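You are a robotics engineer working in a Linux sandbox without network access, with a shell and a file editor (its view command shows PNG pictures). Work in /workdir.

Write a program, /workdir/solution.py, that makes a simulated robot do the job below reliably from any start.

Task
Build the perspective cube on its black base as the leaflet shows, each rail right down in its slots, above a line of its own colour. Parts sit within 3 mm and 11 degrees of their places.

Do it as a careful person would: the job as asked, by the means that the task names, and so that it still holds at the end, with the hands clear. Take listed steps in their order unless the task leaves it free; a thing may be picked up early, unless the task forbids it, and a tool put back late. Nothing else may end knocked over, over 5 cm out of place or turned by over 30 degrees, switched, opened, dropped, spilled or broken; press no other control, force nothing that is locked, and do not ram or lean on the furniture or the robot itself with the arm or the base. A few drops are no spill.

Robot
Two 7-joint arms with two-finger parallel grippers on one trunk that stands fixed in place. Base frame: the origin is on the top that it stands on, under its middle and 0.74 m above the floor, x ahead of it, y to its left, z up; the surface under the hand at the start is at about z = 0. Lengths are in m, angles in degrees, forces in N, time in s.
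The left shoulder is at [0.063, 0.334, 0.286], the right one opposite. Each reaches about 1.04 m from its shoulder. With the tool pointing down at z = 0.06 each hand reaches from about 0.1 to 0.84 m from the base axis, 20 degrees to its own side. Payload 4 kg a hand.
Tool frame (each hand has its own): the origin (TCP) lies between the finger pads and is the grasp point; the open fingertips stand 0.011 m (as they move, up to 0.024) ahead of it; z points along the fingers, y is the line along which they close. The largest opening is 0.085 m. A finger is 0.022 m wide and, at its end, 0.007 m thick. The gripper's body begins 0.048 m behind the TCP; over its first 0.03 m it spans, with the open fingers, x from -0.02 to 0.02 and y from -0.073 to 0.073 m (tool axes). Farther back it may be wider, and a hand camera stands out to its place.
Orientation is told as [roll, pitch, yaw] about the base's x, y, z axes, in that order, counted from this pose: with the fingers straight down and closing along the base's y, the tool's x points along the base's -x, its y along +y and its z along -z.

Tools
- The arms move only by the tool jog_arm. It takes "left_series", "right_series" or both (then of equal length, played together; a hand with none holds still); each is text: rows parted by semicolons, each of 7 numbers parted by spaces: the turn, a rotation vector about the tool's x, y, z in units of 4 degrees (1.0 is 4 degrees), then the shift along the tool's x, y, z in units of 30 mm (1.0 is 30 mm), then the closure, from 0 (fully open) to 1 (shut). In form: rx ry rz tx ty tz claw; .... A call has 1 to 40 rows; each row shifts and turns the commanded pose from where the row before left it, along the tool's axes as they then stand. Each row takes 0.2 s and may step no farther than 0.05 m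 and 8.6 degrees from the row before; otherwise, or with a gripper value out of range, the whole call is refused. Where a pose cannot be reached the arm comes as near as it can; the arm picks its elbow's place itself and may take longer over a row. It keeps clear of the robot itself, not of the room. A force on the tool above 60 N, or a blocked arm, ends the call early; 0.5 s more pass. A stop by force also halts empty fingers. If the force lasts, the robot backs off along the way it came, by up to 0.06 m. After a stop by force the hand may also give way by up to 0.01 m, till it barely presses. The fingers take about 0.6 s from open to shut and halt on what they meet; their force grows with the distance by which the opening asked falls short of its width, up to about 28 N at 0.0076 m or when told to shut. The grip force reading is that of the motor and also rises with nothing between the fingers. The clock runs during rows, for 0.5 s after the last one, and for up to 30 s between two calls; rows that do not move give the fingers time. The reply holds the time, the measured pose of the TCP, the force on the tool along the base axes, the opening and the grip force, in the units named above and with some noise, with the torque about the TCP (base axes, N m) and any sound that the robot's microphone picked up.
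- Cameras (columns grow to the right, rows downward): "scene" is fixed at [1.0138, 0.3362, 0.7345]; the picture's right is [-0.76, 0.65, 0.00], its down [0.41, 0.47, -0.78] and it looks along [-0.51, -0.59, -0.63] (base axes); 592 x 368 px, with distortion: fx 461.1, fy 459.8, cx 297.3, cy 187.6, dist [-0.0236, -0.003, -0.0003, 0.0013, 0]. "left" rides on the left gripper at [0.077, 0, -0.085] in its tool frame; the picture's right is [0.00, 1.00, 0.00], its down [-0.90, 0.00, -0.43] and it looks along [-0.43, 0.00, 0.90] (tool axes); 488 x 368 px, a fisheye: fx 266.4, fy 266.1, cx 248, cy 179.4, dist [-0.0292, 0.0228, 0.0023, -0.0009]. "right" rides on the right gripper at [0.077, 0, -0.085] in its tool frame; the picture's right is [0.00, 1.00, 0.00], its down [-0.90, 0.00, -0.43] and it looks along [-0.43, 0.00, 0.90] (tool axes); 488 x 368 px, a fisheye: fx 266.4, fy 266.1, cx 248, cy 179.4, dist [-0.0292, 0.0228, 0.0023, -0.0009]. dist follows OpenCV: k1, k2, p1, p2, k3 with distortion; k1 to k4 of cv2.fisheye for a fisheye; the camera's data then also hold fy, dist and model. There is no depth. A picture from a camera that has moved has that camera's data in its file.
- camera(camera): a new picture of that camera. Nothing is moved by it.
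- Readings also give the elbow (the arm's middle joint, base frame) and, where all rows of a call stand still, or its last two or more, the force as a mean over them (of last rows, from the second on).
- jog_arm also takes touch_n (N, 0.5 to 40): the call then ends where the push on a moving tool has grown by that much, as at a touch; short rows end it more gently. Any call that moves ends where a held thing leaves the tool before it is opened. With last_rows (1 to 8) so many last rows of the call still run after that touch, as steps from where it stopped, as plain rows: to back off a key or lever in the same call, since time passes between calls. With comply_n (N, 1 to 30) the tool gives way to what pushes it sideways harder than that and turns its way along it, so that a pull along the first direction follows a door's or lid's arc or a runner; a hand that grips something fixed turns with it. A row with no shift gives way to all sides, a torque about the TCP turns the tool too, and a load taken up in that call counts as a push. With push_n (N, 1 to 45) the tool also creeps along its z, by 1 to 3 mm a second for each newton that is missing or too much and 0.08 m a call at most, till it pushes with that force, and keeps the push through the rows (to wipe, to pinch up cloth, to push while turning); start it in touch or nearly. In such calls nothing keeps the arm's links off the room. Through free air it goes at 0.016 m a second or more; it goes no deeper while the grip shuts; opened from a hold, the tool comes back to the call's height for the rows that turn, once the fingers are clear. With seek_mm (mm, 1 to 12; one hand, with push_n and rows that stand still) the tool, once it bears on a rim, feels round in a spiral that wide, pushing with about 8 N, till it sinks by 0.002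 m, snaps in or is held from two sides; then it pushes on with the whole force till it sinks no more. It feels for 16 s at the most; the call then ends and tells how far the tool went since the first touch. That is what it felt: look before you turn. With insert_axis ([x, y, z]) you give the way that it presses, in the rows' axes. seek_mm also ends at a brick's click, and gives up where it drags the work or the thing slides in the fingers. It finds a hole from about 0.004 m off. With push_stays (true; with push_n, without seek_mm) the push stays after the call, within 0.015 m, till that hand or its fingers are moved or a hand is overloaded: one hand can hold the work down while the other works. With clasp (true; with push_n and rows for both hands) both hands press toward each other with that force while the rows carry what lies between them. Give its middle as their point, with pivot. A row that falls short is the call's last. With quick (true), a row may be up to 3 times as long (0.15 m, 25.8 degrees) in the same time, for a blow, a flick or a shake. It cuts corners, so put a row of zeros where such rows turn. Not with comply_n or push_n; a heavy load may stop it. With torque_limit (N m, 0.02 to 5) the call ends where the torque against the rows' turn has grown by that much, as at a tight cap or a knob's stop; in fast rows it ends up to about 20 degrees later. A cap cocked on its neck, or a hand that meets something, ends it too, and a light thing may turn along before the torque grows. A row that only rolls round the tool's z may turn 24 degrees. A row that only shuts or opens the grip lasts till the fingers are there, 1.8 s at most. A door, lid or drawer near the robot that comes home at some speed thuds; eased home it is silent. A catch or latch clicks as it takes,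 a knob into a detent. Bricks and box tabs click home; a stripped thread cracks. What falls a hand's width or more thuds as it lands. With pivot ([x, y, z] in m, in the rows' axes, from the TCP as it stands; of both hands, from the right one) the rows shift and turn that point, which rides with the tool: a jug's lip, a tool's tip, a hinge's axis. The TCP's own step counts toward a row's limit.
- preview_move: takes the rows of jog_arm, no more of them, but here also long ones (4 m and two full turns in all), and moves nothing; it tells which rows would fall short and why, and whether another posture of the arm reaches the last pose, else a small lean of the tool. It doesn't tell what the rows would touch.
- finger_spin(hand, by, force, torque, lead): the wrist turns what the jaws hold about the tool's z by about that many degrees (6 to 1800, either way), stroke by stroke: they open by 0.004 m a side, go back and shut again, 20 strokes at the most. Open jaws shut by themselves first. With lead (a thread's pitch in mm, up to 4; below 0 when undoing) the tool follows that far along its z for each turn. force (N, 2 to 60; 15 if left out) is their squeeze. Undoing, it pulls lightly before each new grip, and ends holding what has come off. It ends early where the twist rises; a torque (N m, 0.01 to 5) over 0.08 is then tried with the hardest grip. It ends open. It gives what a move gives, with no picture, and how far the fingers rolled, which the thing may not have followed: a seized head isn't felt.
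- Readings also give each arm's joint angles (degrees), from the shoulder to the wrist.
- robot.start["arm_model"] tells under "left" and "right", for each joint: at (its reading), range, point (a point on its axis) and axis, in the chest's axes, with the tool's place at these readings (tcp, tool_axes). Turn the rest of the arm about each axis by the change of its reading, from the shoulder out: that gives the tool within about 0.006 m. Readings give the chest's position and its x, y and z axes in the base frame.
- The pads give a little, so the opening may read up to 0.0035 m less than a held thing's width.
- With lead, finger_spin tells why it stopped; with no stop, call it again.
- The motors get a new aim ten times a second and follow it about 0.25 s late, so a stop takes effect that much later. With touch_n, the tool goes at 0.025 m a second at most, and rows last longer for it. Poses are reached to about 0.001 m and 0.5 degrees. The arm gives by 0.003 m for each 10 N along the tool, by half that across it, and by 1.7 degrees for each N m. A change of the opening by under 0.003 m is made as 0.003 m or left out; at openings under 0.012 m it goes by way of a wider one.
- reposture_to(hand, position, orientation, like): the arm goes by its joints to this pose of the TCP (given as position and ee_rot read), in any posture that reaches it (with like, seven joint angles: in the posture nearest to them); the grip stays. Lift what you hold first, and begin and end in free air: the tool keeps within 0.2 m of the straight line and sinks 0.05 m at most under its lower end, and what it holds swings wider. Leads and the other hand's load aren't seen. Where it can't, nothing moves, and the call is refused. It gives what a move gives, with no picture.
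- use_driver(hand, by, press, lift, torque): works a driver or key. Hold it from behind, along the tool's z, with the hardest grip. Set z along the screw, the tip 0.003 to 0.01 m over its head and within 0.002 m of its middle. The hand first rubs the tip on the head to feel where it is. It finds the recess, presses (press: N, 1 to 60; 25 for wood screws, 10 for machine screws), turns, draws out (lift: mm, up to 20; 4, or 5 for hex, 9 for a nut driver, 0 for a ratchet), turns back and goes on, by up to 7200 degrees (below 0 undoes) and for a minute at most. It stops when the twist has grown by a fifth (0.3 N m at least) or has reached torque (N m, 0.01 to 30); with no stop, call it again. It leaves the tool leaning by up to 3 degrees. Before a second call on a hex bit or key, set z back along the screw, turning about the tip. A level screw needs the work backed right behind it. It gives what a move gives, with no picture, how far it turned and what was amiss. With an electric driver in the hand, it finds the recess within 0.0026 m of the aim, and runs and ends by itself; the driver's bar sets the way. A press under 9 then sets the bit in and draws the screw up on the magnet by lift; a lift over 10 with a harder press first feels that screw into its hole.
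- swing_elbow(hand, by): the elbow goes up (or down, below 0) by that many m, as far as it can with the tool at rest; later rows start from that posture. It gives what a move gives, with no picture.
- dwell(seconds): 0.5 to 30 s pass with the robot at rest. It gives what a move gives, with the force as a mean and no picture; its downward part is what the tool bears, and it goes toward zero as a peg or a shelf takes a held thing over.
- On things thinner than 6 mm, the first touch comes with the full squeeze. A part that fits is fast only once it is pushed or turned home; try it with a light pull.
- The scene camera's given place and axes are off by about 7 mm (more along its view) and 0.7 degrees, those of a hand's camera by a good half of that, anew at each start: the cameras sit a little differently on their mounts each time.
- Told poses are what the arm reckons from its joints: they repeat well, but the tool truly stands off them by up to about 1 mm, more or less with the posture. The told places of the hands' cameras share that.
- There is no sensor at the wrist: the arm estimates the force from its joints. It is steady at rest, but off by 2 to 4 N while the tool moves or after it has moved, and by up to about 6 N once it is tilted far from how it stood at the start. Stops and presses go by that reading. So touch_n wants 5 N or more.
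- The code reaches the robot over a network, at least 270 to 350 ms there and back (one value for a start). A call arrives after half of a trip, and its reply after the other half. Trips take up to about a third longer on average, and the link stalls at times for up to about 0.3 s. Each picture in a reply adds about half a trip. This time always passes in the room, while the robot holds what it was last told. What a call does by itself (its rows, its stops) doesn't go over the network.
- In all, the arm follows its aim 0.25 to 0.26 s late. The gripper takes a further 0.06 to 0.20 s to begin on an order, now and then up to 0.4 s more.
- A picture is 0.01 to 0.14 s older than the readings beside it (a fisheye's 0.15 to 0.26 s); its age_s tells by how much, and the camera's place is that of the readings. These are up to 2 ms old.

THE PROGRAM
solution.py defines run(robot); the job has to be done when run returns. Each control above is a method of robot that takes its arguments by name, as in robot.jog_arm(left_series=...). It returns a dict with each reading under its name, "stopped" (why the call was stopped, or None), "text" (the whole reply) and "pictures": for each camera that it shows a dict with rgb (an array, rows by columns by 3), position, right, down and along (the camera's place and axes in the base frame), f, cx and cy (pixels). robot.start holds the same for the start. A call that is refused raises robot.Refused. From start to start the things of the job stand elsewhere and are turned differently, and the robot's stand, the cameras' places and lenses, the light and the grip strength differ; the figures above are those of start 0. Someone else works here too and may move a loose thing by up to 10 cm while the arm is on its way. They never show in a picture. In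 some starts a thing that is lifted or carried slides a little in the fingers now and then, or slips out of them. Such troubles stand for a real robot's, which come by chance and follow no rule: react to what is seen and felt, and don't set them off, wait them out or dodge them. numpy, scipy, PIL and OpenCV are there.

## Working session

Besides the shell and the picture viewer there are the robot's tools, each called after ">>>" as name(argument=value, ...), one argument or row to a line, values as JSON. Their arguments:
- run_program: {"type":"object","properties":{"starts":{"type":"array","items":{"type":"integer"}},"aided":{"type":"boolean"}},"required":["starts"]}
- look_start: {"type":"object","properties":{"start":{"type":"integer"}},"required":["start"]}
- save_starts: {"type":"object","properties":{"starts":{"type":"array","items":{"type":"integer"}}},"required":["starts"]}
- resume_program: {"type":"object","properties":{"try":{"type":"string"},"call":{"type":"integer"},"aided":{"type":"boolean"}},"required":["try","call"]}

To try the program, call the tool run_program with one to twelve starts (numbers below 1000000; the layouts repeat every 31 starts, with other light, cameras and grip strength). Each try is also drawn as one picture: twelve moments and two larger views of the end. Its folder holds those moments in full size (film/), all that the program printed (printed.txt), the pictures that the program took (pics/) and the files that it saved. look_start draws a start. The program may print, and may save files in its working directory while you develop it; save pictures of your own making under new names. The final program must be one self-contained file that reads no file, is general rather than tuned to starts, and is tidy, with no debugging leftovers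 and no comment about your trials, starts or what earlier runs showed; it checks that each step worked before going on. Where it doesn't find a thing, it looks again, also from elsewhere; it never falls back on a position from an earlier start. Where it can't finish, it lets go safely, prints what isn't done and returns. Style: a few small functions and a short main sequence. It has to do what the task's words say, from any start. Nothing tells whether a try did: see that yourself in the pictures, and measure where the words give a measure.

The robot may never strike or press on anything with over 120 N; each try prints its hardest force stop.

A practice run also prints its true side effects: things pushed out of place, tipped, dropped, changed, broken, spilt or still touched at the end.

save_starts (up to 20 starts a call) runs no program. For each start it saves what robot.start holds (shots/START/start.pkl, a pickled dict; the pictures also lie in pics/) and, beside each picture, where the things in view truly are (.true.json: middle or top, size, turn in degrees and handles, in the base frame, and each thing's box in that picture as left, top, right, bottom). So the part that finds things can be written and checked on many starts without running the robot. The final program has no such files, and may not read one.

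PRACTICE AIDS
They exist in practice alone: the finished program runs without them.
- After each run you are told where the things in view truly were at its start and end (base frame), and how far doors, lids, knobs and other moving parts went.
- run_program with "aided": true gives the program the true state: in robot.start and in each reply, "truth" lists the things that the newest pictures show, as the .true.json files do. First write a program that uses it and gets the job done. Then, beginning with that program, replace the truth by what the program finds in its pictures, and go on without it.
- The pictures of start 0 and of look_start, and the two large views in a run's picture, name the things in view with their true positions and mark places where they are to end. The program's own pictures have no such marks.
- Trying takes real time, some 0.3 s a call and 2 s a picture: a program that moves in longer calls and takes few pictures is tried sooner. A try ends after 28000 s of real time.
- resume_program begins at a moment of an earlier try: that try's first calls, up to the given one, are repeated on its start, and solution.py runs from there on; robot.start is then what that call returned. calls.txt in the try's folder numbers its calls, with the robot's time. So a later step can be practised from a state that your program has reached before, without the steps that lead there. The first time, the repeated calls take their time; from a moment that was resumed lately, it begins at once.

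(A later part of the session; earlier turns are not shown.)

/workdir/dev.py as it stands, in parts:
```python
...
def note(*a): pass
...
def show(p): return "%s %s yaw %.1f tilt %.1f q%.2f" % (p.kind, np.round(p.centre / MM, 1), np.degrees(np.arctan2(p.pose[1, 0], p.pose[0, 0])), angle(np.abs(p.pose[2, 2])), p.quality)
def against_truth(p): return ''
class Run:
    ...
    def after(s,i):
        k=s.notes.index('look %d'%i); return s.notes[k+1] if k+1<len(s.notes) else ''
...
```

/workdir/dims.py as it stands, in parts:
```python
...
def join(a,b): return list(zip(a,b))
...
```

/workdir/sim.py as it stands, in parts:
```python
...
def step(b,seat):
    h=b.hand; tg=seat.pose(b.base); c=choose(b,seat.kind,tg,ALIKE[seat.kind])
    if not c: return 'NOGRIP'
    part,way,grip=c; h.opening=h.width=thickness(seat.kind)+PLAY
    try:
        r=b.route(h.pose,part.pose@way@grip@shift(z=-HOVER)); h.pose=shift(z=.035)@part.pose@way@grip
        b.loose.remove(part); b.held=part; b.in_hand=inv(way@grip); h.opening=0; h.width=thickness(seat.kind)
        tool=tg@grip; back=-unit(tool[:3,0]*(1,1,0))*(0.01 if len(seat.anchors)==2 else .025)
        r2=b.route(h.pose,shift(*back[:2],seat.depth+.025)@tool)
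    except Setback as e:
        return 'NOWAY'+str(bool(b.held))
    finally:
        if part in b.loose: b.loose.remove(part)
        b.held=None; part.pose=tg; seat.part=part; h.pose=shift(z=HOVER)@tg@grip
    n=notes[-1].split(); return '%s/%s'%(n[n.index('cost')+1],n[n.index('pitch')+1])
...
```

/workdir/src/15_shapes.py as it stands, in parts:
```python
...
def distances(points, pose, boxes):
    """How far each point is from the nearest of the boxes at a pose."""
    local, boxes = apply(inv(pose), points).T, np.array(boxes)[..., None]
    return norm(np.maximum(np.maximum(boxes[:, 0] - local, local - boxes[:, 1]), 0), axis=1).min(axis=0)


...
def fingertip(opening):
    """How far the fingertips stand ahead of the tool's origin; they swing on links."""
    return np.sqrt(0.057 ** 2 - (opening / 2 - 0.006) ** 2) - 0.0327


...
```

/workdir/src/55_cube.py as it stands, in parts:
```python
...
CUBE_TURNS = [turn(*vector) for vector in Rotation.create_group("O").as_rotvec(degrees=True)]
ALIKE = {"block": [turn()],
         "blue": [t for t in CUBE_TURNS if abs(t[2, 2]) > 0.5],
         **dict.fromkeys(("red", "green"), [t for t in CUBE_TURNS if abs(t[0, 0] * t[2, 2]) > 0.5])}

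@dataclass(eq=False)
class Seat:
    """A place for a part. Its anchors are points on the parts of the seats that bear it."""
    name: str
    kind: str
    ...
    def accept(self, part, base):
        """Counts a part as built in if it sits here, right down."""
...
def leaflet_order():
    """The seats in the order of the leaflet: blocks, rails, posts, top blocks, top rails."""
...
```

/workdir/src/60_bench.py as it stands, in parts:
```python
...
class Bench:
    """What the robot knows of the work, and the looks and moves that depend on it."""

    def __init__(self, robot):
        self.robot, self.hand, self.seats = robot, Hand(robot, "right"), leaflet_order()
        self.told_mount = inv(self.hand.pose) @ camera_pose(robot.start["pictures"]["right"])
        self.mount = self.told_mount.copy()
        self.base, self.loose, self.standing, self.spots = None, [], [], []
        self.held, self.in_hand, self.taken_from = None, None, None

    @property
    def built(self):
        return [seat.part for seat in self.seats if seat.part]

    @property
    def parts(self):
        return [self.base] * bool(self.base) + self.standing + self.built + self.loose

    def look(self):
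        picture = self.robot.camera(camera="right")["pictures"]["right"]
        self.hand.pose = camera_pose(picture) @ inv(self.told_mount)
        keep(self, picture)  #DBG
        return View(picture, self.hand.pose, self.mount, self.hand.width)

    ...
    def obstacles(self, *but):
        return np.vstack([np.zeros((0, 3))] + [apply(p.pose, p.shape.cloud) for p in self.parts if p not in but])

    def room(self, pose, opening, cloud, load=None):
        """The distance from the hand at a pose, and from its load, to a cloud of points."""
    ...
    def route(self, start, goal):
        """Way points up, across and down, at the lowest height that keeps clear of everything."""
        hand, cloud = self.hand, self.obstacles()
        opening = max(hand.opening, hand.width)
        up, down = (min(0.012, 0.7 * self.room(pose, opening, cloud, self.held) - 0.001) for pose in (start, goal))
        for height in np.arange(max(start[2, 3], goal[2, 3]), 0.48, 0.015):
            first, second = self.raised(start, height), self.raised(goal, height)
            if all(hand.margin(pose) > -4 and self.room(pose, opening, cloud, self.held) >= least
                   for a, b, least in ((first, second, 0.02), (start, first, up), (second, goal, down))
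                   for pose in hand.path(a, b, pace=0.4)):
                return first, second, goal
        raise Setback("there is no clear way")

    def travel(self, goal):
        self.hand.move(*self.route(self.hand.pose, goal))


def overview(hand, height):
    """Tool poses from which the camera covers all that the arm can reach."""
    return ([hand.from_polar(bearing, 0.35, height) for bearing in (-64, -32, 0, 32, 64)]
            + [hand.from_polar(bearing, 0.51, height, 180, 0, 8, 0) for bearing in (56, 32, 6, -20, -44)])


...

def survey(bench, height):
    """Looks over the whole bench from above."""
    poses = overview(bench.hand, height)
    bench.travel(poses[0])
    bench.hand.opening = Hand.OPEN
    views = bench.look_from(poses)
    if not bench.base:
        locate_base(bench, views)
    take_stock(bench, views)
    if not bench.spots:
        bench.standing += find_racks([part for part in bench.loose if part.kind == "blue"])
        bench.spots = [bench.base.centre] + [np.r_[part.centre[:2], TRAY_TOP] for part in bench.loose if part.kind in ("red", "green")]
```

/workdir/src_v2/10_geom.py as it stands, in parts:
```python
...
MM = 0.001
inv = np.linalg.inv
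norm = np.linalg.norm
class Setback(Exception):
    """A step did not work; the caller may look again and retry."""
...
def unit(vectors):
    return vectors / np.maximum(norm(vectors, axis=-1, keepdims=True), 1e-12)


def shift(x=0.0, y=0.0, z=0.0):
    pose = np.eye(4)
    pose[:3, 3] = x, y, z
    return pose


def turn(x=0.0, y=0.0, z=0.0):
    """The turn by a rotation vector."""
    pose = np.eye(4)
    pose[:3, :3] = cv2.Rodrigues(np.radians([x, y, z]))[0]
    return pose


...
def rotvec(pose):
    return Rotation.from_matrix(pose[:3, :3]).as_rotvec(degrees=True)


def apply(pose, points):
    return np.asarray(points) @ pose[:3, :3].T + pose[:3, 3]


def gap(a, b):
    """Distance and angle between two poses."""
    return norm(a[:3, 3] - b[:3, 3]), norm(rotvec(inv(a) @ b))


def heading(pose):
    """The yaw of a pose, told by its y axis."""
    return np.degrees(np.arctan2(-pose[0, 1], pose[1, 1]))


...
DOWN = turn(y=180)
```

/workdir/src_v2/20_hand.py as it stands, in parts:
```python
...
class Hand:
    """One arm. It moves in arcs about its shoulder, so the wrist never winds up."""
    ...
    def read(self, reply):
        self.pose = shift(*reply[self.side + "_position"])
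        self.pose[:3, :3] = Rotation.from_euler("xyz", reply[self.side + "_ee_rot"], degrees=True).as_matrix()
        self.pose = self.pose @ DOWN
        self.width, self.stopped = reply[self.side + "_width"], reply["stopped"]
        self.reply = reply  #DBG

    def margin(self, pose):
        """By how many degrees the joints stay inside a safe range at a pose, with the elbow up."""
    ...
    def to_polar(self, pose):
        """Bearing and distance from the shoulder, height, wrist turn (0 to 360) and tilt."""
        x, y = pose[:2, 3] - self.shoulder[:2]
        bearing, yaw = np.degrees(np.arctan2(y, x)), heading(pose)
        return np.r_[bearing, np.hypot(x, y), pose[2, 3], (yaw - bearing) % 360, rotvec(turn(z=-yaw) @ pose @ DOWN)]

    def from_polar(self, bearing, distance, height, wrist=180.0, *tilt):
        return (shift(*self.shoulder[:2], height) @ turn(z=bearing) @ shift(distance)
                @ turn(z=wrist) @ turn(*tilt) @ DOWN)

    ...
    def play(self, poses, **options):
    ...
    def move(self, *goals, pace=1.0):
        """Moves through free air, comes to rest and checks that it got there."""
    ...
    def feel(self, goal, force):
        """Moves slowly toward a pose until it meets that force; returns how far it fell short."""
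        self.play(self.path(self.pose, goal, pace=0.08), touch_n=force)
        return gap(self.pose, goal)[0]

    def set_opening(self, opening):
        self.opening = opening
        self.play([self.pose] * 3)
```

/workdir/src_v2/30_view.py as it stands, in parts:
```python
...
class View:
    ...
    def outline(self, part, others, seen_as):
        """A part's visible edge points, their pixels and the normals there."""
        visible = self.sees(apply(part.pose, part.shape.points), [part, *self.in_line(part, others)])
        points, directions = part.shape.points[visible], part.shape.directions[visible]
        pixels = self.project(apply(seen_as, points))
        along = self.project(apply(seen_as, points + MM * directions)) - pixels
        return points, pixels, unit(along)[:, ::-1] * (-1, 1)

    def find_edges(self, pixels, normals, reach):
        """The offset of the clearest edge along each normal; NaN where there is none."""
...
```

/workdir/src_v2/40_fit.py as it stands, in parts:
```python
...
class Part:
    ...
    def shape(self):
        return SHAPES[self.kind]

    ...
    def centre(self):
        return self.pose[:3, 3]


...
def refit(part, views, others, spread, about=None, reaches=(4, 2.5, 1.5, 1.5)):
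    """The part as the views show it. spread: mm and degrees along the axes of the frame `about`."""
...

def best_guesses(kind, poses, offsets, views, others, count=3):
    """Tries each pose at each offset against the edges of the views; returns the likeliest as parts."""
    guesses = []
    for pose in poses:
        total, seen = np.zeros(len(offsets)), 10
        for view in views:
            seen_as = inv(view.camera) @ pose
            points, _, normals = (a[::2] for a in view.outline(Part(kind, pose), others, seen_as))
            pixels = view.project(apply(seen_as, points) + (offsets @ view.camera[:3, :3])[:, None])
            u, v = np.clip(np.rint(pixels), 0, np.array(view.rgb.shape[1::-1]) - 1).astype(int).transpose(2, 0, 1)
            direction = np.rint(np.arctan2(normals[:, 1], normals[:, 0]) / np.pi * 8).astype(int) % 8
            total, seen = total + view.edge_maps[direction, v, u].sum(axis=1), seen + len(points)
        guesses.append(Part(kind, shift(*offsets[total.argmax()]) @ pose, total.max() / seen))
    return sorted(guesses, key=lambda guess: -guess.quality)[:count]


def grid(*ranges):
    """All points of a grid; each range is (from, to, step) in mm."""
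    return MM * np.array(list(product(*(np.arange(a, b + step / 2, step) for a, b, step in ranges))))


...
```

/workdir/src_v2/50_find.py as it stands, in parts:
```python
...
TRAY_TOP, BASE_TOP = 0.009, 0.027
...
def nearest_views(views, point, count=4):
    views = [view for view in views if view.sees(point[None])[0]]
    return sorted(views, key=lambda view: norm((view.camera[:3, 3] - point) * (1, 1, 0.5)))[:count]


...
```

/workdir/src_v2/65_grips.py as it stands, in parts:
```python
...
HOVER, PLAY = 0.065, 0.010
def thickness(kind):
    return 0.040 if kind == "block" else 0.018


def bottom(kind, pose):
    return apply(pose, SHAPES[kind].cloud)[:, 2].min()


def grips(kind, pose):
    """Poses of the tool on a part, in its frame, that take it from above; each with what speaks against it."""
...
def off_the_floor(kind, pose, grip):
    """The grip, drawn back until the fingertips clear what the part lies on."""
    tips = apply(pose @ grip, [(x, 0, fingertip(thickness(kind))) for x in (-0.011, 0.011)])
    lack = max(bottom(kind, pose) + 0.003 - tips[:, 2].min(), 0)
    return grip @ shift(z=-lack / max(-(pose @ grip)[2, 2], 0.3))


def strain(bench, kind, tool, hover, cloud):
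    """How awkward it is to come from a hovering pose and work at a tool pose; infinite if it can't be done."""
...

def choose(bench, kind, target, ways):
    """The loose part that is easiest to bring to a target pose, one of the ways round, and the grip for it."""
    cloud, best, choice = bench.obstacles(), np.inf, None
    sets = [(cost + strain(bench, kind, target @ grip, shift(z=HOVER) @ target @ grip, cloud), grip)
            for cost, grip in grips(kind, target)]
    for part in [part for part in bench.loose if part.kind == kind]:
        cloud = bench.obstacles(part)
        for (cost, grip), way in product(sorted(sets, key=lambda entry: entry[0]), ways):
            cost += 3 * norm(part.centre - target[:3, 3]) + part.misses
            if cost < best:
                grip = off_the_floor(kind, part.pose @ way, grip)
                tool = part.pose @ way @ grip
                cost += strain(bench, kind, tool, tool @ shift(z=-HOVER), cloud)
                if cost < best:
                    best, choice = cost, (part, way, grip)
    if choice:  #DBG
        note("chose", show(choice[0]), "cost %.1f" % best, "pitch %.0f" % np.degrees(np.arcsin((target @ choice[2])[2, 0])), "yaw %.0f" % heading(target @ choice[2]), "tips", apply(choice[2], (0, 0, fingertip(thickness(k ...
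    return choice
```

```bash
cd /workdir && python3 - <<'EOF'
def sub(f,a,b,n=1):
    s=open(f).read(); assert s.count(a)>=1,(f,a); open(f,'w').write(s.replace(a,b))
# --- hand
sub('src/20_hand.py','''        self.width, self.stopped = reply[self.side + "_width"], reply["stopped"]
''','''        self.width, self.stopped = reply[self.side + "_width"], reply["stopped"]
        self.joints = reply[self.side + "_joint angles"]
''')
sub('src/20_hand.py','''        self.play([self.pose] * 3)
''','''        self.play([self.pose] * 3)

    def straighten(self):
        """Brings the elbow back up, by way of the joints; the tool must stand high in free air."""
        bearing, _, _, wrist, *_ = self.to_polar(self.pose)
        orientation = Rotation.from_matrix((self.pose @ DOWN)[:3, :3]).as_euler("xyz", degrees=True)
        self.read(self.robot.reposture_to(hand=self.side, position=self.pose[:3, 3].tolist(), orientation=orientation.tolist(),
                                          like=[float(bearing), 20, 0, 75, 0, 85, float(wrist) - 180]))
        note("jog straighten", self.joints, self.stopped)  #DBG
''')
# --- bench
sub('src/60_bench.py','''        self.robot, self.hand, self.seats = robot, Hand(robot, "right"), leaflet_order()
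''','''        self.robot, self.hand, self.helper = robot, Hand(robot, "right"), Hand(robot, "left")
''')
sub('src/60_bench.py','''        self.base, self.loose, self.standing, self.spots = None, [], [], []
''','''        self.seats, self.base, self.loose, self.standing, self.spots = leaflet_order(), None, [], [], []
''')
sub('src/60_bench.py','''        opening = max(hand.opening, hand.width)
''','''        opening, margin = max(hand.opening, hand.width), min(hand.margin(start), 0) - 5
''')
sub('src/60_bench.py','hand.margin(pose) > -4 and','hand.margin(pose) > margin and')
sub('src/60_bench.py','''        self.hand.move(*self.route(self.hand.pose, goal))
''','''        hand = self.hand
        if abs(hand.joints[2]) > 50 and not self.held:
            hand.move(*self.route(hand.pose, hand.from_polar(hand.to_polar(goal)[0], 0.46, 0.38)))
            hand.straighten()
        hand.move(*self.route(hand.pose, goal))
''')
sub('src/60_bench.py','''def overview(hand, height):
    """Tool poses from which the camera covers all that the arm can reach."""
    return ([hand.from_polar(bearing, 0.35, height) for bearing in (-64, -32, 0, 32, 64)]
            + [hand.from_polar(bearing, 0.51, height, 180, 0, 8, 0) for bearing in (56, 32, 6, -20, -44)])
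''','''def overview(hand, attempt):
    """Tool poses from which the camera covers all that the arm can reach; others for each attempt."""
    height, aside = 0.32 + 0.02 * (attempt % 3), (0, 8, -8, 4)[attempt % 4]
    return ([hand.from_polar(bearing + aside, 0.35, height) for bearing in (-64, -32, 0, 32, 64)]
            + [hand.from_polar(bearing - aside, 0.51, height, 180, 0, 8, 0) for bearing in (56, 32, 6, -20, -44)])
''')
sub('src/60_bench.py','''def survey(bench, height):
    """Looks over the whole bench from above."""
    poses = overview(bench.hand, height)''','''def survey(bench, attempt):
    """Looks over the whole bench from above."""
    poses = overview(bench.hand, attempt)''')
sub('src/60_bench.py','''        bench.spots = [bench.base.centre] + [np.r_[part.centre[:2], TRAY_TOP] for part in bench.loose if part.kind in ("red", "green")]
''','''        bench.spots = [bench.base.centre] + [np.r_[part.centre[:2], TRAY_TOP] for part in bench.loose
                                             if abs(bottom(part.kind, part.pose) - TRAY_TOP) < 0.003 and part.kind != "blue"]
''')
# --- grips
s=open('src/65_grips.py').read()
a=s.index('def choose(')
s=s[:a]+'''def choose(bench, parts, target, ways):
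    """Which of the parts is easiest to bring to a target pose, which way round, and with which grip."""
    best, choice = np.inf, None
    for part in parts:
        kind, cloud = part.kind, bench.obstacles(part)
        sets = [(cost + strain(bench, kind, target @ grip, shift(z=HOVER) @ target @ grip, cloud), grip)
                for cost, grip in grips(kind, target)]
        for (cost, grip), way in product(sorted(sets, key=lambda entry: entry[0]), ways):
            cost += 3 * norm(part.centre - target[:3, 3]) + part.misses
            if cost < best:
                grip = off_the_floor(kind, part.pose @ way, grip)
                tool = part.pose @ way @ grip
                cost += strain(bench, kind, tool, tool @ shift(z=-HOVER), cloud)
                if cost < best:
                    best, choice = cost, (part, way, grip)
    if choice:  #DBG
        note("chose", show(choice[0]), "cost %.1f" % best, "pitch %.0f" % np.degrees(np.arcsin((target @ choice[2])[2, 0])), "yaw %.0f" % heading(target @ choice[2]), "tips", apply(choice[2], (0, 0, fingertip(thickness(kind)))) / MM)  #DBG
    return choice


def can_take(bench, part, pose, as_if):
    """Whether a part at a pose can be taken with one of the grips that suit it at the pose as_if."""
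    kind, cloud = part.kind, bench.obstacles(part)
    tools = (pose @ off_the_floor(kind, pose, grip) for _, grip in grips(kind, as_if))
    return any(strain(bench, kind, tool, tool @ shift(z=-HOVER), cloud) < np.inf for tool in tools)


def resting_poses(bench, part):
    """Free places to lay a part down so that it can be taken again, with its right side up if possible."""
    kind, side = part.kind, turn(y=-90)
    poses = [rack.pose @ shift(0, y, 0.074) for rack in bench.standing for y in (-0.04, 0.04)
             if (kind, rack.kind) == ("blue", "rack")]
    cloud = bench.obstacles(part, bench.base)
    spots = sorted(bench.spots, key=lambda spot: -norm(cloud - spot, axis=1).min())
    poses += [shift(*spot) @ shift(z=thickness(kind) / 2) @ turn(z=yaw) @ lie
              for lie in {"block": (turn(), side), "blue": (side,)}.get(kind, (turn(),))
              for spot in spots[:4] for yaw in (90, -90, 0, 45, -45)]
    for pose in poses:
        above = cloud[cloud[:, 2] > bottom(kind, pose) + (0.016 if pose[2, 3] > 0.08 else 0)]
        if distances(above, pose, part.shape.boxes).min() > 0.016 and can_take(bench, part, pose, turn()):
            yield pose
'''
open('src/65_grips.py','w').write(s)

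sub('src/55_cube.py','''

@dataclass(eq=False)
class Seat:''','''SPUN = {"block": [t for t in CUBE_TURNS if t[2, 2] > 0.5],
        "blue": ALIKE["blue"],
        **dict.fromkeys(("red", "green"), [t for t in CUBE_TURNS if abs(t[0, 0]) > 0.5])}


@dataclass(eq=False)
class Seat:''')
EOF
cat > src/70_job.py <<'EOF'


# ---------------------------------------------------------------- picking and placing

def recheck(bench, part, view, spread):
    """A part as a close view shows it, sought around where it was last seen and with any side up."""
    offsets = grid((-15, 15, 1), (-15, 15, 1), (0, 0, 1))
    others = [other for other in bench.parts if other is not part]
    poses = [part.pose @ way for way in MISTAKABLE[part.kind]]
    fits = [refit(guess, [view], others, spread) for guess in [part] + best_guesses(part.kind, poses, offsets, [view], others)]
    return max(fits, key=lambda fit: fit.quality + 0.04 * (gap(fit.pose, part.pose)[1] < 20))


def pick(bench, part, way, grip):
    """Takes a part with a grip, after a close look, and lifts it a little."""
    hand, grip = bench.hand, way @ grip
    hand.opening = thickness(part.kind) + PLAY
    part.misses += 2
    bench.travel(part.pose @ grip @ shift(z=-HOVER))
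    tilt = 0.3 if np.abs(part.pose[2, :3]).max() > 0.9999 else 3
    seen = recheck(bench, part, bench.look(), (4, 4, 1, tilt, tilt, 4))
    note("pick", show(seen), "was", show(part), against_truth(seen))  #DBG
    if seen.quality < 0.45:
        raise Setback("the %s part is no longer there" % part.kind)
    tool, hover = seen.pose @ grip, seen.pose @ grip @ shift(z=0.008 - HOVER)
    turned, part.pose = gap(seen.pose, part.pose)[1], seen.pose
    if turned > 20 or bench.room(tool, hand.opening, bench.obstacles(part)) == 0:
        raise Setback("the %s part lies otherwise than it seemed" % part.kind)
    hand.move(hover)
    if hand.feel(tool, 8) < 0.004:
        hand.set_opening(0)
    if abs(hand.width - thickness(part.kind)) > 0.004:
        hand.set_opening(max(hand.width, thickness(part.kind)) + PLAY)
        hand.move(hover)
        raise Setback("the fingers did not get hold of the %s part" % part.kind)
    bench.loose.remove(part)
    bench.held, bench.in_hand, bench.taken_from = part, inv(grip), part.pose
    bench.in_hand[[0, 2], 3] = apply(inv(hand.pose), part.centre)[[0, 2]]
    hand.move(shift(z=0.035) @ hand.pose, pace=0.4)


def check_hold(bench, hand):
    if hand.width < 0.005:
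        raise Setback("the %s part has slipped out of the fingers" % bench.held.kind)


def measure_hold(bench, view):
    """Sees how the part sits in the fingers; it may have slid or swung between the pads."""
    part, tool = bench.held, view.tool
    part.pose = tool @ bench.in_hand
    pads = shift(*apply(tool, (0, 0, 0.015))) @ turn(z=heading(tool))
    swung = [pads @ turn(y=pitch) @ inv(pads) @ part.pose for pitch in range(-24, 25, 3)]
    sought, spread = (0, 0.4) if part.kind == "blue" else (16, 2)  # a post's outline tells little of its distance
    offsets = grid((-sought, sought, 1), (0, 0, 1), (-18, 10, 1)) @ pads[:3, :3].T
    fits = [refit(guess, [view], [], (spread, 0.3, 2, 0.3, 1.5, 0.3), about=pads)
            for guess in [part] + best_guesses(part.kind, swung, offsets, [view], [])]
    best = max(fits, key=lambda fit: fit.quality + 0.12 * (fit is fits[0]))
    note("hold q%.2f (%.2f) slid" % (best.quality, fits[0].quality), apply(inv(tool), best.centre) / MM - bench.in_hand[:3, 3] / MM, rotvec(inv(tool) @ best.pose @ inv(bench.in_hand)), against_truth(best))  #DBG
    if best.quality > 0.35:
        part.pose, bench.in_hand = best.pose, inv(tool) @ best.pose


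def measure_bearers(bench, seat, view):
    """Sees exactly where the parts are that the held part is to go on."""
    others = bench.parts + [bench.held]
    for part in [bearer.part for bearer, _ in seat.anchors] or [bench.base]:
        if part.kind == "blue":
            seen = refit(part, [view], others, (1, 1, 0.2, 1, 1, 2), about=shift(*apply(part.pose, (0, 0, -0.065))))
        else:
            seen = refit(part, [view], others, (1, 1, 0.2, 0.05, 0.05, 0.1 if part is bench.base else 2))
        note("bearer", show(seen), "moved", (seen.centre - part.centre) / MM, against_truth(seen))  #DBG
        if seen.quality > 0.4:
            part.pose = seen.pose


def rail_entry(end, press):
    """A rail's poses over its seat: one end dips in and is set against its block, then the other end follows."""
    foot = shift(end * 0.064, 0, -0.009)
    return [shift(end * along * MM, 0, height * MM) @ foot @ turn(y=end * tilt) @ inv(foot)
            for along, height, tilt in ((-3, 34, 5), (-3, 24, 5), (press, 24, 5), (press, 23, 0), (0, 20, 0))]


def way_in(bench, seat, grip, attempt):
    """The tool's poses from just above a seat down into it; later attempts aim a little differently."""
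    target, cloud = seat.pose(bench.base), bench.obstacles()
    ahead = turn(z=heading(target @ grip))[:3, 0]
    if len(seat.anchors) == 2:
        end = -np.sign(ahead @ target[:3, 0])
        entries = [[target @ pose for pose in rail_entry(side, 1.2 + 0.6 * attempt)] + [target] for side in (end, -end)]
    else:
        aside = shift(*ahead * (0, 0.0016, -0.0016, 0)[attempt])
        entries = [[shift(z=seat.depth + 0.005) @ aside @ target, shift(z=seat.depth / 2) @ aside @ target, target]]
    rooms = [min(bench.room(pose @ grip, bench.hand.width + PLAY, cloud) for pose in entry) for entry in entries]
    if max(rooms) == 0 or bench.hand.margin(target @ grip) < -6:
        raise Setback("the hand has no room as it holds the %s part" % seat.kind)
    return [pose @ grip for pose in entries[np.argmax(np.minimum(rooms, 0.008))]]


def lower(bench, seat, way, attempt=0):
    """Lowers the held part into a seat; returns how far above it the part has stopped."""
    hand = bench.hand
    tool = seat.pose(bench.base) @ inv(bench.in_hand @ way)
    back = -unit(tool[:3, 0] * (1, 1, 0)) * (0.01 if len(seat.anchors) == 2 else 0.025)
    bench.travel(shift(*back[:2], seat.depth + 0.025) @ tool)
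    check_hold(bench, hand)
    view = bench.look()
    measure_hold(bench, view)
    measure_bearers(bench, seat, view)
    first, *entry, home = way_in(bench, seat, inv(bench.in_hand @ way), attempt)
    hand.move(shift(z=0.007) @ first, first)
    if all(hand.feel(pose, 12) < 0.004 for pose in entry):
        hand.feel(shift(z=-0.006) @ home, 12)
    check_hold(bench, hand)
    note("short %.1f" % ((hand.pose[2, 3] - home[2, 3]) / MM))  #DBG
    return hand.pose[2, 3] - home[2, 3]


def release(bench):
    """Lets go of the held part, draws back and sees where it has come to rest."""
    hand, part = bench.hand, bench.held
    part.pose, bench.held = hand.pose @ bench.in_hand, None
    bench.loose.append(part)
    roomy = bench.room(hand.pose, hand.width + 2 * PLAY, bench.obstacles(part)) > 0.002
    hand.set_opening(hand.width + PLAY * (2 if roomy else 1))
    hand.move(shift(z=HOVER) @ hand.pose, pace=0.6)
    seen = recheck(bench, part, bench.look(), (2, 2, 2, 1, 1, 3))
    note("placed", show(seen), "moved", (seen.centre - part.centre) / MM, against_truth(seen))  #DBG
    part.pose, part.quality = seen.pose, seen.quality


def fill(bench, seat, part, way, grip):
    """Brings a part into a seat and checks that it sits there."""
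    pick(bench, part, way, grip)
    for attempt in range(4):
        short = lower(bench, seat, way, attempt)
        if short < 0.003:
            break
        bench.hand.move(shift(z=max(seat.depth + 0.012 - short, 0.005)) @ bench.hand.pose, pace=0.3)
    else:
        raise Setback("%s does not go in" % seat.name)
    release(bench)
    if part.quality > 0.45:
        seat.accept(part, bench.base)
    if not seat.part:
        raise Setback("%s is not seen in its place" % seat.name)
    bench.loose.remove(part)
EOF
cat > src/75_mend.py <<'EOF'


# ---------------------------------------------------------------- parts that lie awkwardly

def lay_down(bench, rest, way):
    lower(bench, Seat("", bench.held.kind, inv(bench.base.pose) @ rest), way)
    release(bench)


def roll_over(bench):
    """The left hand takes the held rail by its end and gives it a quarter turn between the opened fingers."""
    hand, helper = bench.hand, bench.helper
    lying = max(SPUN[bench.held.kind], key=lambda way: (bench.in_hand @ way)[0, 0] - (bench.in_hand @ way)[2, 2])
    bench.travel(shift(0.45, -0.15, 0.35) @ turn(z=-90) @ inv(bench.in_hand @ lying))
    measure_hold(bench, bench.look())
    vice = hand.pose @ bench.in_hand @ lying @ shift(-0.062) @ turn(y=90) @ turn(z=180)
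    helper.opening = 0.04
    helper.move(vice @ shift(z=-0.07))
    helper.feel(vice, 8)
    helper.set_opening(0)
    check_hold(bench, helper)
    hand.set_opening(0.045)
    helper.play([vice @ turn(z=roll) for roll in (*range(6, 91, 6), 90, 90)])
    hand.set_opening(0)
    check_hold(bench, hand)
    bench.in_hand = bench.in_hand @ turn(x=90)
    helper.set_opening(0.04)
    helper.play([vice @ turn(z=90) @ shift(z=-back) for back in (0.02, 0.05, 0.08)]
                + [vice @ turn(z=roll) @ shift(z=-0.08) for roll in range(84, -1, -6)])
    park(helper)


def drag_clear(bench, part):
    """Draws a hemmed-in part toward free room, with the shut fingertips on its top."""
    hand, cloud = bench.hand, bench.obstacles(part)
    beside = cloud[cloud[:, 2] > bottom(part.kind, part.pose) + 0.004]
    top = part.centre + (0, 0, thickness(part.kind) / 2 / np.abs(part.pose[2, :3]).max() + fingertip(0))
    steps = [turn(z=way)[:3, 0] * 0.035 for way in range(0, 360, 30)]
    step = max(steps, key=lambda step: sum(min(distances(beside, shift(*s * step) @ part.pose, part.shape.boxes).min(), 0.02)
                                           for s in (0.25, 0.5, 1)))
    tools = [shift(*top) @ turn(z=yaw) @ DOWN for yaw in range(0, 360, 15)]
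    tool = max(tools, key=lambda tool: min(min(bench.room(pose, 0, cloud), hand.margin(pose) * MM) + 0.002 * abs(tool[:3, 0] @ unit(step))
                                           for pose in (tool, shift(*step) @ tool)))
    if min(bench.room(pose, 0, cloud) for pose in (tool, shift(*step) @ tool)) == 0 or hand.margin(tool) < 0:
        raise Setback("the %s part cannot be reached" % part.kind)
    note("drag", show(part), step / MM, heading(tool))  #DBG
    hand.opening = 0
    bench.travel(shift(z=0.02) @ tool)
    hand.feel(shift(z=-0.006) @ tool, 6)
    hand.play([shift(*s * step) @ hand.pose for s in np.linspace(0, 1, 10)], push_n=8)
    hand.move(shift(z=0.03) @ hand.pose)


def rearrange(bench, parts):
    """Makes one of the parts easier to use: lays it down elsewhere and better side up, or draws it clear."""
    for part in sorted(parts, key=lambda part: part.misses):
        for rest in resting_poses(bench, part) if can_take(bench, part, part.pose, part.pose) else ():
            choice = choose(bench, [part], rest, SPUN[part.kind])
            if choice:
                _, way, grip = choice
                pick(bench, part, way, grip)
                if part.kind in ("red", "green") and abs(way[2, 2]) < 0.5 and grip[2, 2] < -0.9:
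                    roll_over(bench)
                    way = turn(x=-90) @ way
                return lay_down(bench, rest, way)
    part = min(parts, key=lambda part: part.misses)
    part.misses += 1
    drag_clear(bench, part)


def park(helper):
    helper.move(helper.from_polar(15, 0.36, 0.4, 60))


def free_hands(bench):
    """Lays down what the right hand still holds, where it came from if that can be done, and parks the left one."""
    hand, part = bench.hand, bench.held
    park(bench.helper)
    if part and hand.width > 0.005:
        cloud = bench.obstacles()
        for rest, way in ((rest, way) for rest in (bench.taken_from, *resting_poses(bench, part)) for way in SPUN[part.kind]):
            tool = rest @ inv(bench.in_hand @ way)
            if strain(bench, part.kind, tool, shift(z=HOVER) @ tool, cloud) < np.inf:
                return lay_down(bench, rest, way)
    bench.held = None
EOF
cat > src/80_main.py <<'EOF'


# ---------------------------------------------------------------- the job

ATTEMPTS = 20


def build(bench):
    """Fills the empty seats in order. Whatever lies loose on the base is dealt with first."""
    for seat in bench.empty_seats:
        note("=====", seat.name)  #DBG
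        strays = [part for part in bench.loose if np.abs(apply(inv(bench.base.pose), part.centre)[:2]).max() < 0.125]
        parts = strays or [part for part in bench.loose if part.kind == seat.kind]
        if not parts:
            raise Setback("no part was found for %s" % seat.name)
        choice = choose(bench, [part for part in parts if part.kind == seat.kind], seat.pose(bench.base), ALIKE[seat.kind])
        if not choice:
            return rearrange(bench, parts)
        fill(bench, seat, *choice)


def run(robot):
    bench = Bench(robot)
    for attempt in range(ATTEMPTS + 1):
        try:
            free_hands(bench)
            survey(bench, attempt)
            if not bench.empty_seats or attempt == ATTEMPTS:
                break
            build(bench)
        except (Setback, robot.Refused) as setback:
            print("Setback:", setback)
            note("SETBACK", setback)  #DBG
    print("Not done:", ", ".join(seat.name for seat in bench.empty_seats) or "nothing")
EOF
python3 - <<'EOF'
def sub(f,a,b,n=1):
    s=open(f).read(); assert s.count(a)>=1,(f,a); open(f,'w').write(s.replace(a,b))
sub('/workdir/src/60_bench.py','''    @property
    def parts(self):''','''    @property
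    def empty_seats(self):
        return [seat for seat in self.seats if not seat.part]

    @property
    def parts(self):''')
sub('/workdir/src/55_cube.py','''

@dataclass(eq=False)
class Seat:''','''MISTAKABLE = {"block": CUBE_TURNS, "blue": [turn()], **dict.fromkeys(("red", "green"), [turn(), turn(x=90)])}


@dataclass(eq=False)
class Seat:''')
sub('/workdir/sim.py','c=choose(b,seat.kind,tg,ALIKE[seat.kind])','c=choose(b,[p for p in b.loose if p.kind==seat.kind],tg,ALIKE[seat.kind])')
EOF
sed -n 1,18p src/55_cube.py; ./build.sh
cat > t29.py <<'EOF'
# margins between the right side-up and the best other, in close views
exec(open('dev.py').read())
for name in sys.argv[1:]:
    R=Run(name); out={}
    for i in range(16,len(R.log)):
        a=R.after(i)
        if a.startswith(('pick','placed')) and ' blue ' not in a:
            kind=a.split()[1]; c=np.array(a.split('[')[1].split(']')[0].split(),float)*MM
            b=R.bench(i); v=R.view(i); p=min([p for p in b.loose if p.kind==kind],key=lambda p:norm(p.centre-c))
            oth=[o for o in b.parts if o is not p]; sp=(4,4,1,.3,.3,4) if a.startswith('pick') else (2,2,2,1,1,3)
            p=refit(p,[v],oth,sp)
            q=max(refit(Part(kind,p.pose@w),[v],oth,sp,reaches=(2.5,1.5,1.5)).quality for w in MISTAKABLE[kind] if gap(w,turn())[1]>20)
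            out.setdefault((a.split()[0],'block' if kind=='block' else 'rail'),[]).append('%.2f'%(p.quality-q))
    for k,v in out.items(): print(name,k,' '.join(v))
EOF
(OMP_NUM_THREADS=1 python3 t29.py 011_start2 011_start41 010_start1 & OMP_NUM_THREADS=1 python3 t29.py 011_start58 011_start15 010_start26; wait)
```

```text
# ---------------------------------------------------------------- the cube

CUBE_TURNS = [turn(*vector) for vector in Rotation.create_group("O").as_rotvec(degrees=True)]
ALIKE = {"block": [turn()],
         "blue": [t for t in CUBE_TURNS if abs(t[2, 2]) > 0.5],
         **dict.fromkeys(("red", "green"), [t for t in CUBE_TURNS if abs(t[0, 0] * t[2, 2]) > 0.5])}
SPUN = {"block": [t for t in CUBE_TURNS if t[2, 2] > 0.5],
        "blue": ALIKE["blue"],
        **dict.fromkeys(("red", "green"), [t for t in CUBE_TURNS if abs(t[0, 0]) > 0.5])}
MISTAKABLE = {"block": CUBE_TURNS, "blue": [turn()], **dict.fromkeys(("red", "green"), [turn(), turn(x=90)])}


@dataclass(eq=False)
class Seat:
    """A place for a part. Its anchors are points on the parts of the seats that bear it."""
    name: str
1151 solution.py
011_start2 ('placed', 'block') 0.00 -0.03 -0.05 -0.05 0.03 0.02 -0.00 -0.04
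011_start2 ('pick', 'block') 0.01 0.06 0.00 0.01 0.02 0.01 0.04
011_start2 ('pick', 'rail') 0.04 0.07 0.06 0.05 0.08 0.07 0.11 0.07
011_start2 ('placed', 'rail') 0.02 -0.00 -0.02 -0.00 -0.03 0.03 -0.01 -0.05
011_start41 ('placed', 'block') -0.04 0.02 -0.01 0.01 0.01 0.01 0.02 -0.01
011_start41 ('pick', 'block') -0.00 0.04 -0.05 0.00 0.03 0.01 -0.04
011_start41 ('pick', 'rail') 0.04 0.07 0.10 0.06 0.05 0.05 0.08 0.03
011_start41 ('placed', 'rail') -0.01 -0.02 0.01 0.00 -0.00 0.00 -0.03 -0.02
010_start1 ('placed', 'block') 0.02 -0.03 -0.07 0.02 0.04 0.02 0.01 -0.01
010_start1 ('pick', 'block') 0.00 0.02 0.01 -0.01 0.00 0.00 -0.03
010_start1 ('pick', 'rail') 0.08 0.04 0.05 0.04 0.06 0.07 0.05 0.03 0.06
010_start1 ('placed', 'rail') -0.01 -0.07 -0.03 -0.00 0.00 -0.00 -0.01 -0.00 0.03
011_start58 ('placed', 'block') 0.03 -0.00 -0.04 0.03 -0.01 0.01 0.04 0.04
011_start58 ('pick', 'block') 0.02 0.04 -0.02 -0.01 0.02 0.00 0.05
011_start58 ('pick', 'rail') 0.08 0.02 0.05 0.06 0.05 0.04 0.07 0.06
011_start58 ('placed', 'rail') -0.01 -0.00 -0.01 0.00 -0.00 -0.01 0.01 -0.03
011_start15 ('pick', 'block') 0.05 0.01 0.02 0.03 0.05 -0.00 0.03 0.00
011_start15 ('placed', 'block') 0.06 0.02 -0.01 0.03 -0.04 0.01 0.02 0.04
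011_start15 ('pick', 'rail') 0.02 0.02 0.05 0.06 0.02
011_start15 ('placed', 'rail') -0.03 -0.03 -0.04 -0.01
010_start26 ('placed', 'block') -0.07 -0.02 -0.06 -0.05 -0.01 -0.01 -0.00 0.01
010_start26 ('pick', 'block') 0.02 0.04 0.02 0.01 -0.02 -0.04 -0.04 -0.01
010_start26 ('pick', 'rail') 0.06 0.04 0.08 0.08 0.00 0.10 0.02 -0.00
010_start26 ('placed', 'rail') -0.01 -0.03 -0.07 -0.03 -0.01 -0.01 -0.01 -0.07
```

```bash
cd /workdir && python3 - <<'EOF'
def sub(f,a,b,n=1):
    s=open(f).read(); assert s.count(a)>=1,(f,a); open(f,'w').write(s.replace(a,b))
sub('src/40_fit.py','''def best_guesses(''','''def right_way_round(part, views, others):
    """The part turned to whichever of its look-alike positions the slots, holes and tongues bear out."""
    def evidence(way):
        total, turned = 0.0, Part(part.kind, part.pose @ way)
        for view in views:
            _, pixels, normals = view.outline(turned, others, inv(view.camera) @ turned.pose)
            total += (np.nan_to_num(np.exp(-(view.find_edges(pixels, normals, 1.5) / 0.9) ** 2)) - 0.45).sum()
        return total + 4 * (gap(way, turn())[1] < 1)

    others = [other for other in others if other is not part]
    return part.pose @ max(MISTAKABLE[part.kind], key=evidence)


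def best_guesses(''')
EOF
cat > t29.py <<'EOF'
# margins between the right side-up and the best other, in close views
exec(open('dev.py').read())
def evidence(part,way,views,others,c,sig):
    total, turned = 0.0, Part(part.kind, part.pose @ way)
    for view in views:
        _, pixels, normals = view.outline(turned, others, inv(view.camera) @ turned.pose)
        total += (np.nan_to_num(np.exp(-(view.find_edges(pixels, normals, 1.5) / sig) ** 2)) - c).sum()
    return total
for name in sys.argv[1:]:
    R=Run(name); out={}
    def test(key,p,V,oth):
        for c,sig in ((.45,.9),(.3,.9)):
            e=[evidence(p,w,V,oth,c,sig) for w in sorted(MISTAKABLE[p.kind],key=lambda w:gap(w,turn())[1])]
            out.setdefault((key,'block' if p.kind=='block' else 'rail',c),[]).append('%.0f'%(e[0]-max(e[1:])))
    b=R.bench(15); V=[R.view(i) for i in range(10)]
    for p in b.loose:
        if p.kind!='blue': test('survey',p,nearest_views(V,p.centre),[o for o in b.parts if o is not p])
    for i in range(15,len(R.log)):
        a=R.after(i)
        if a.startswith('pick') and ' blue ' not in a:
            kind=a.split()[1]; c=np.array(a.split('[')[1].split(']')[0].split(),float)*MM
            b=R.bench(i); v=R.view(i); p=min([p for p in b.loose if p.kind==kind],key=lambda p:norm(p.centre-c))
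            oth=[o for o in b.parts if o is not p]; sp=(4,4,1,.3,.3,4) if a.startswith('pick') else (2,2,2,1,1,3)
            test('pick',refit(p,[v],oth,sp),[v],oth)
    for k,v in sorted(out.items()): print(name,k,' '.join(v))
EOF
(OMP_NUM_THREADS=1 python3 t29.py 011_start2 011_start41 010_start1 >a.txt & OMP_NUM_THREADS=1 python3 t29.py 011_start58 011_start15 010_start26 > b.txt; wait); cat a.txt b.txt | sort -k2,4 -s
```

```text
011_start2 ('pick', 'block', 0.3) 15 14 15 10 15 15 15 15
011_start41 ('pick', 'block', 0.3) 14 14 17 14 13 14 10 15
010_start1 ('pick', 'block', 0.3) 16 16 16 14 17 12 15 15
011_start58 ('pick', 'block', 0.3) 14 14 16 12 16 16 15 17
011_start15 ('pick', 'block', 0.3) -16 15 16 17 12 12 14 12 15
010_start26 ('pick', 'block', 0.3) 12 12 15 13 12 15 15 13 10
011_start2 ('pick', 'block', 0.45) 15 14 15 10 14 12 15 15
011_start41 ('pick', 'block', 0.45) 15 14 17 13 13 14 10 13
010_start1 ('pick', 'block', 0.45) 16 14 13 12 17 9 12 15
011_start58 ('pick', 'block', 0.45) 14 14 16 11 16 13 12 16
011_start15 ('pick', 'block', 0.45) -26 15 14 15 12 12 11 12 13
010_start26 ('pick', 'block', 0.45) 8 12 15 13 12 15 10 12 9
011_start2 ('pick', 'rail', 0.3) 14 22 17 15 18 21 27 19
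011_start41 ('pick', 'rail', 0.3) 16 20 25 25 21 21 24 18
010_start1 ('pick', 'rail', 0.3) 21 19 23 12 25 23 19 11 18
011_start58 ('pick', 'rail', 0.3) 29 9 17 25 14 11 27 21
011_start15 ('pick', 'rail', 0.3) 15 20 14 22 10
010_start26 ('pick', 'rail', 0.3) 18 21 20 20 5 25 12 6
011_start2 ('pick', 'rail', 0.45) 13 21 16 14 17 21 26 18
011_start41 ('pick', 'rail', 0.45) 15 19 24 23 20 20 23 16
010_start1 ('pick', 'rail', 0.45) 20 18 22 11 23 22 18 10 17
011_start58 ('pick', 'rail', 0.45) 28 8 16 23 14 10 26 20
011_start15 ('pick', 'rail', 0.45) 14 19 13 20 9
010_start26 ('pick', 'rail', 0.45) 17 20 19 19 4 24 11 5
011_start2 ('survey', 'block', 0.3) 43 56 46 81 27 49 66 67
011_start41 ('survey', 'block', 0.3) 23 65 8 64 48 17 44 49
010_start1 ('survey', 'block', 0.3) 81 19 55 81 79 41 45 67
011_start58 ('survey', 'block', 0.3) 35 58 22 55 50 77 74 49
011_start15 ('survey', 'block', 0.3) 47 41 54 70 73 55 73 70
010_start26 ('survey', 'block', 0.3) 30 7 14 64 55 26 37 26
011_start2 ('survey', 'block', 0.45) 47 48 48 75 32 50 65 67
011_start41 ('survey', 'block', 0.45) 40 65 27 60 49 27 39 57
010_start1 ('survey', 'block', 0.45) 66 33 58 75 64 53 57 61
011_start58 ('survey', 'block', 0.45) 44 53 38 64 43 68 60 58
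011_start15 ('survey', 'block', 0.45) 50 46 59 64 72 54 73 70
010_start26 ('survey', 'block', 0.45) 31 7 22 58 42 33 37 28
011_start2 ('survey', 'rail', 0.3) 68 61 44 46 50 41 50 55
011_start41 ('survey', 'rail', 0.3) 47 44 42 53 55 49 49 38
010_start1 ('survey', 'rail', 0.3) 37 40 54 55 44 74 28 43
011_start58 ('survey', 'rail', 0.3) 51 42 42 55 50 48 50 40
011_start15 ('survey', 'rail', 0.3) 44 42 35 53 59 40 57 44
010_start26 ('survey', 'rail', 0.3) 43 29 48 32 47 52 34 57
011_start2 ('survey', 'rail', 0.45) 67 59 43 44 48 41 49 54
011_start41 ('survey', 'rail', 0.45) 45 43 41 51 55 49 49 38
010_start1 ('survey', 'rail', 0.45) 36 41 54 54 43 71 28 42
011_start58 ('survey', 'rail', 0.45) 50 41 41 54 49 48 50 40
011_start15 ('survey', 'rail', 0.45) 42 41 34 51 58 39 57 44
010_start26 ('survey', 'rail', 0.45) 42 27 47 31 46 51 33 55
```

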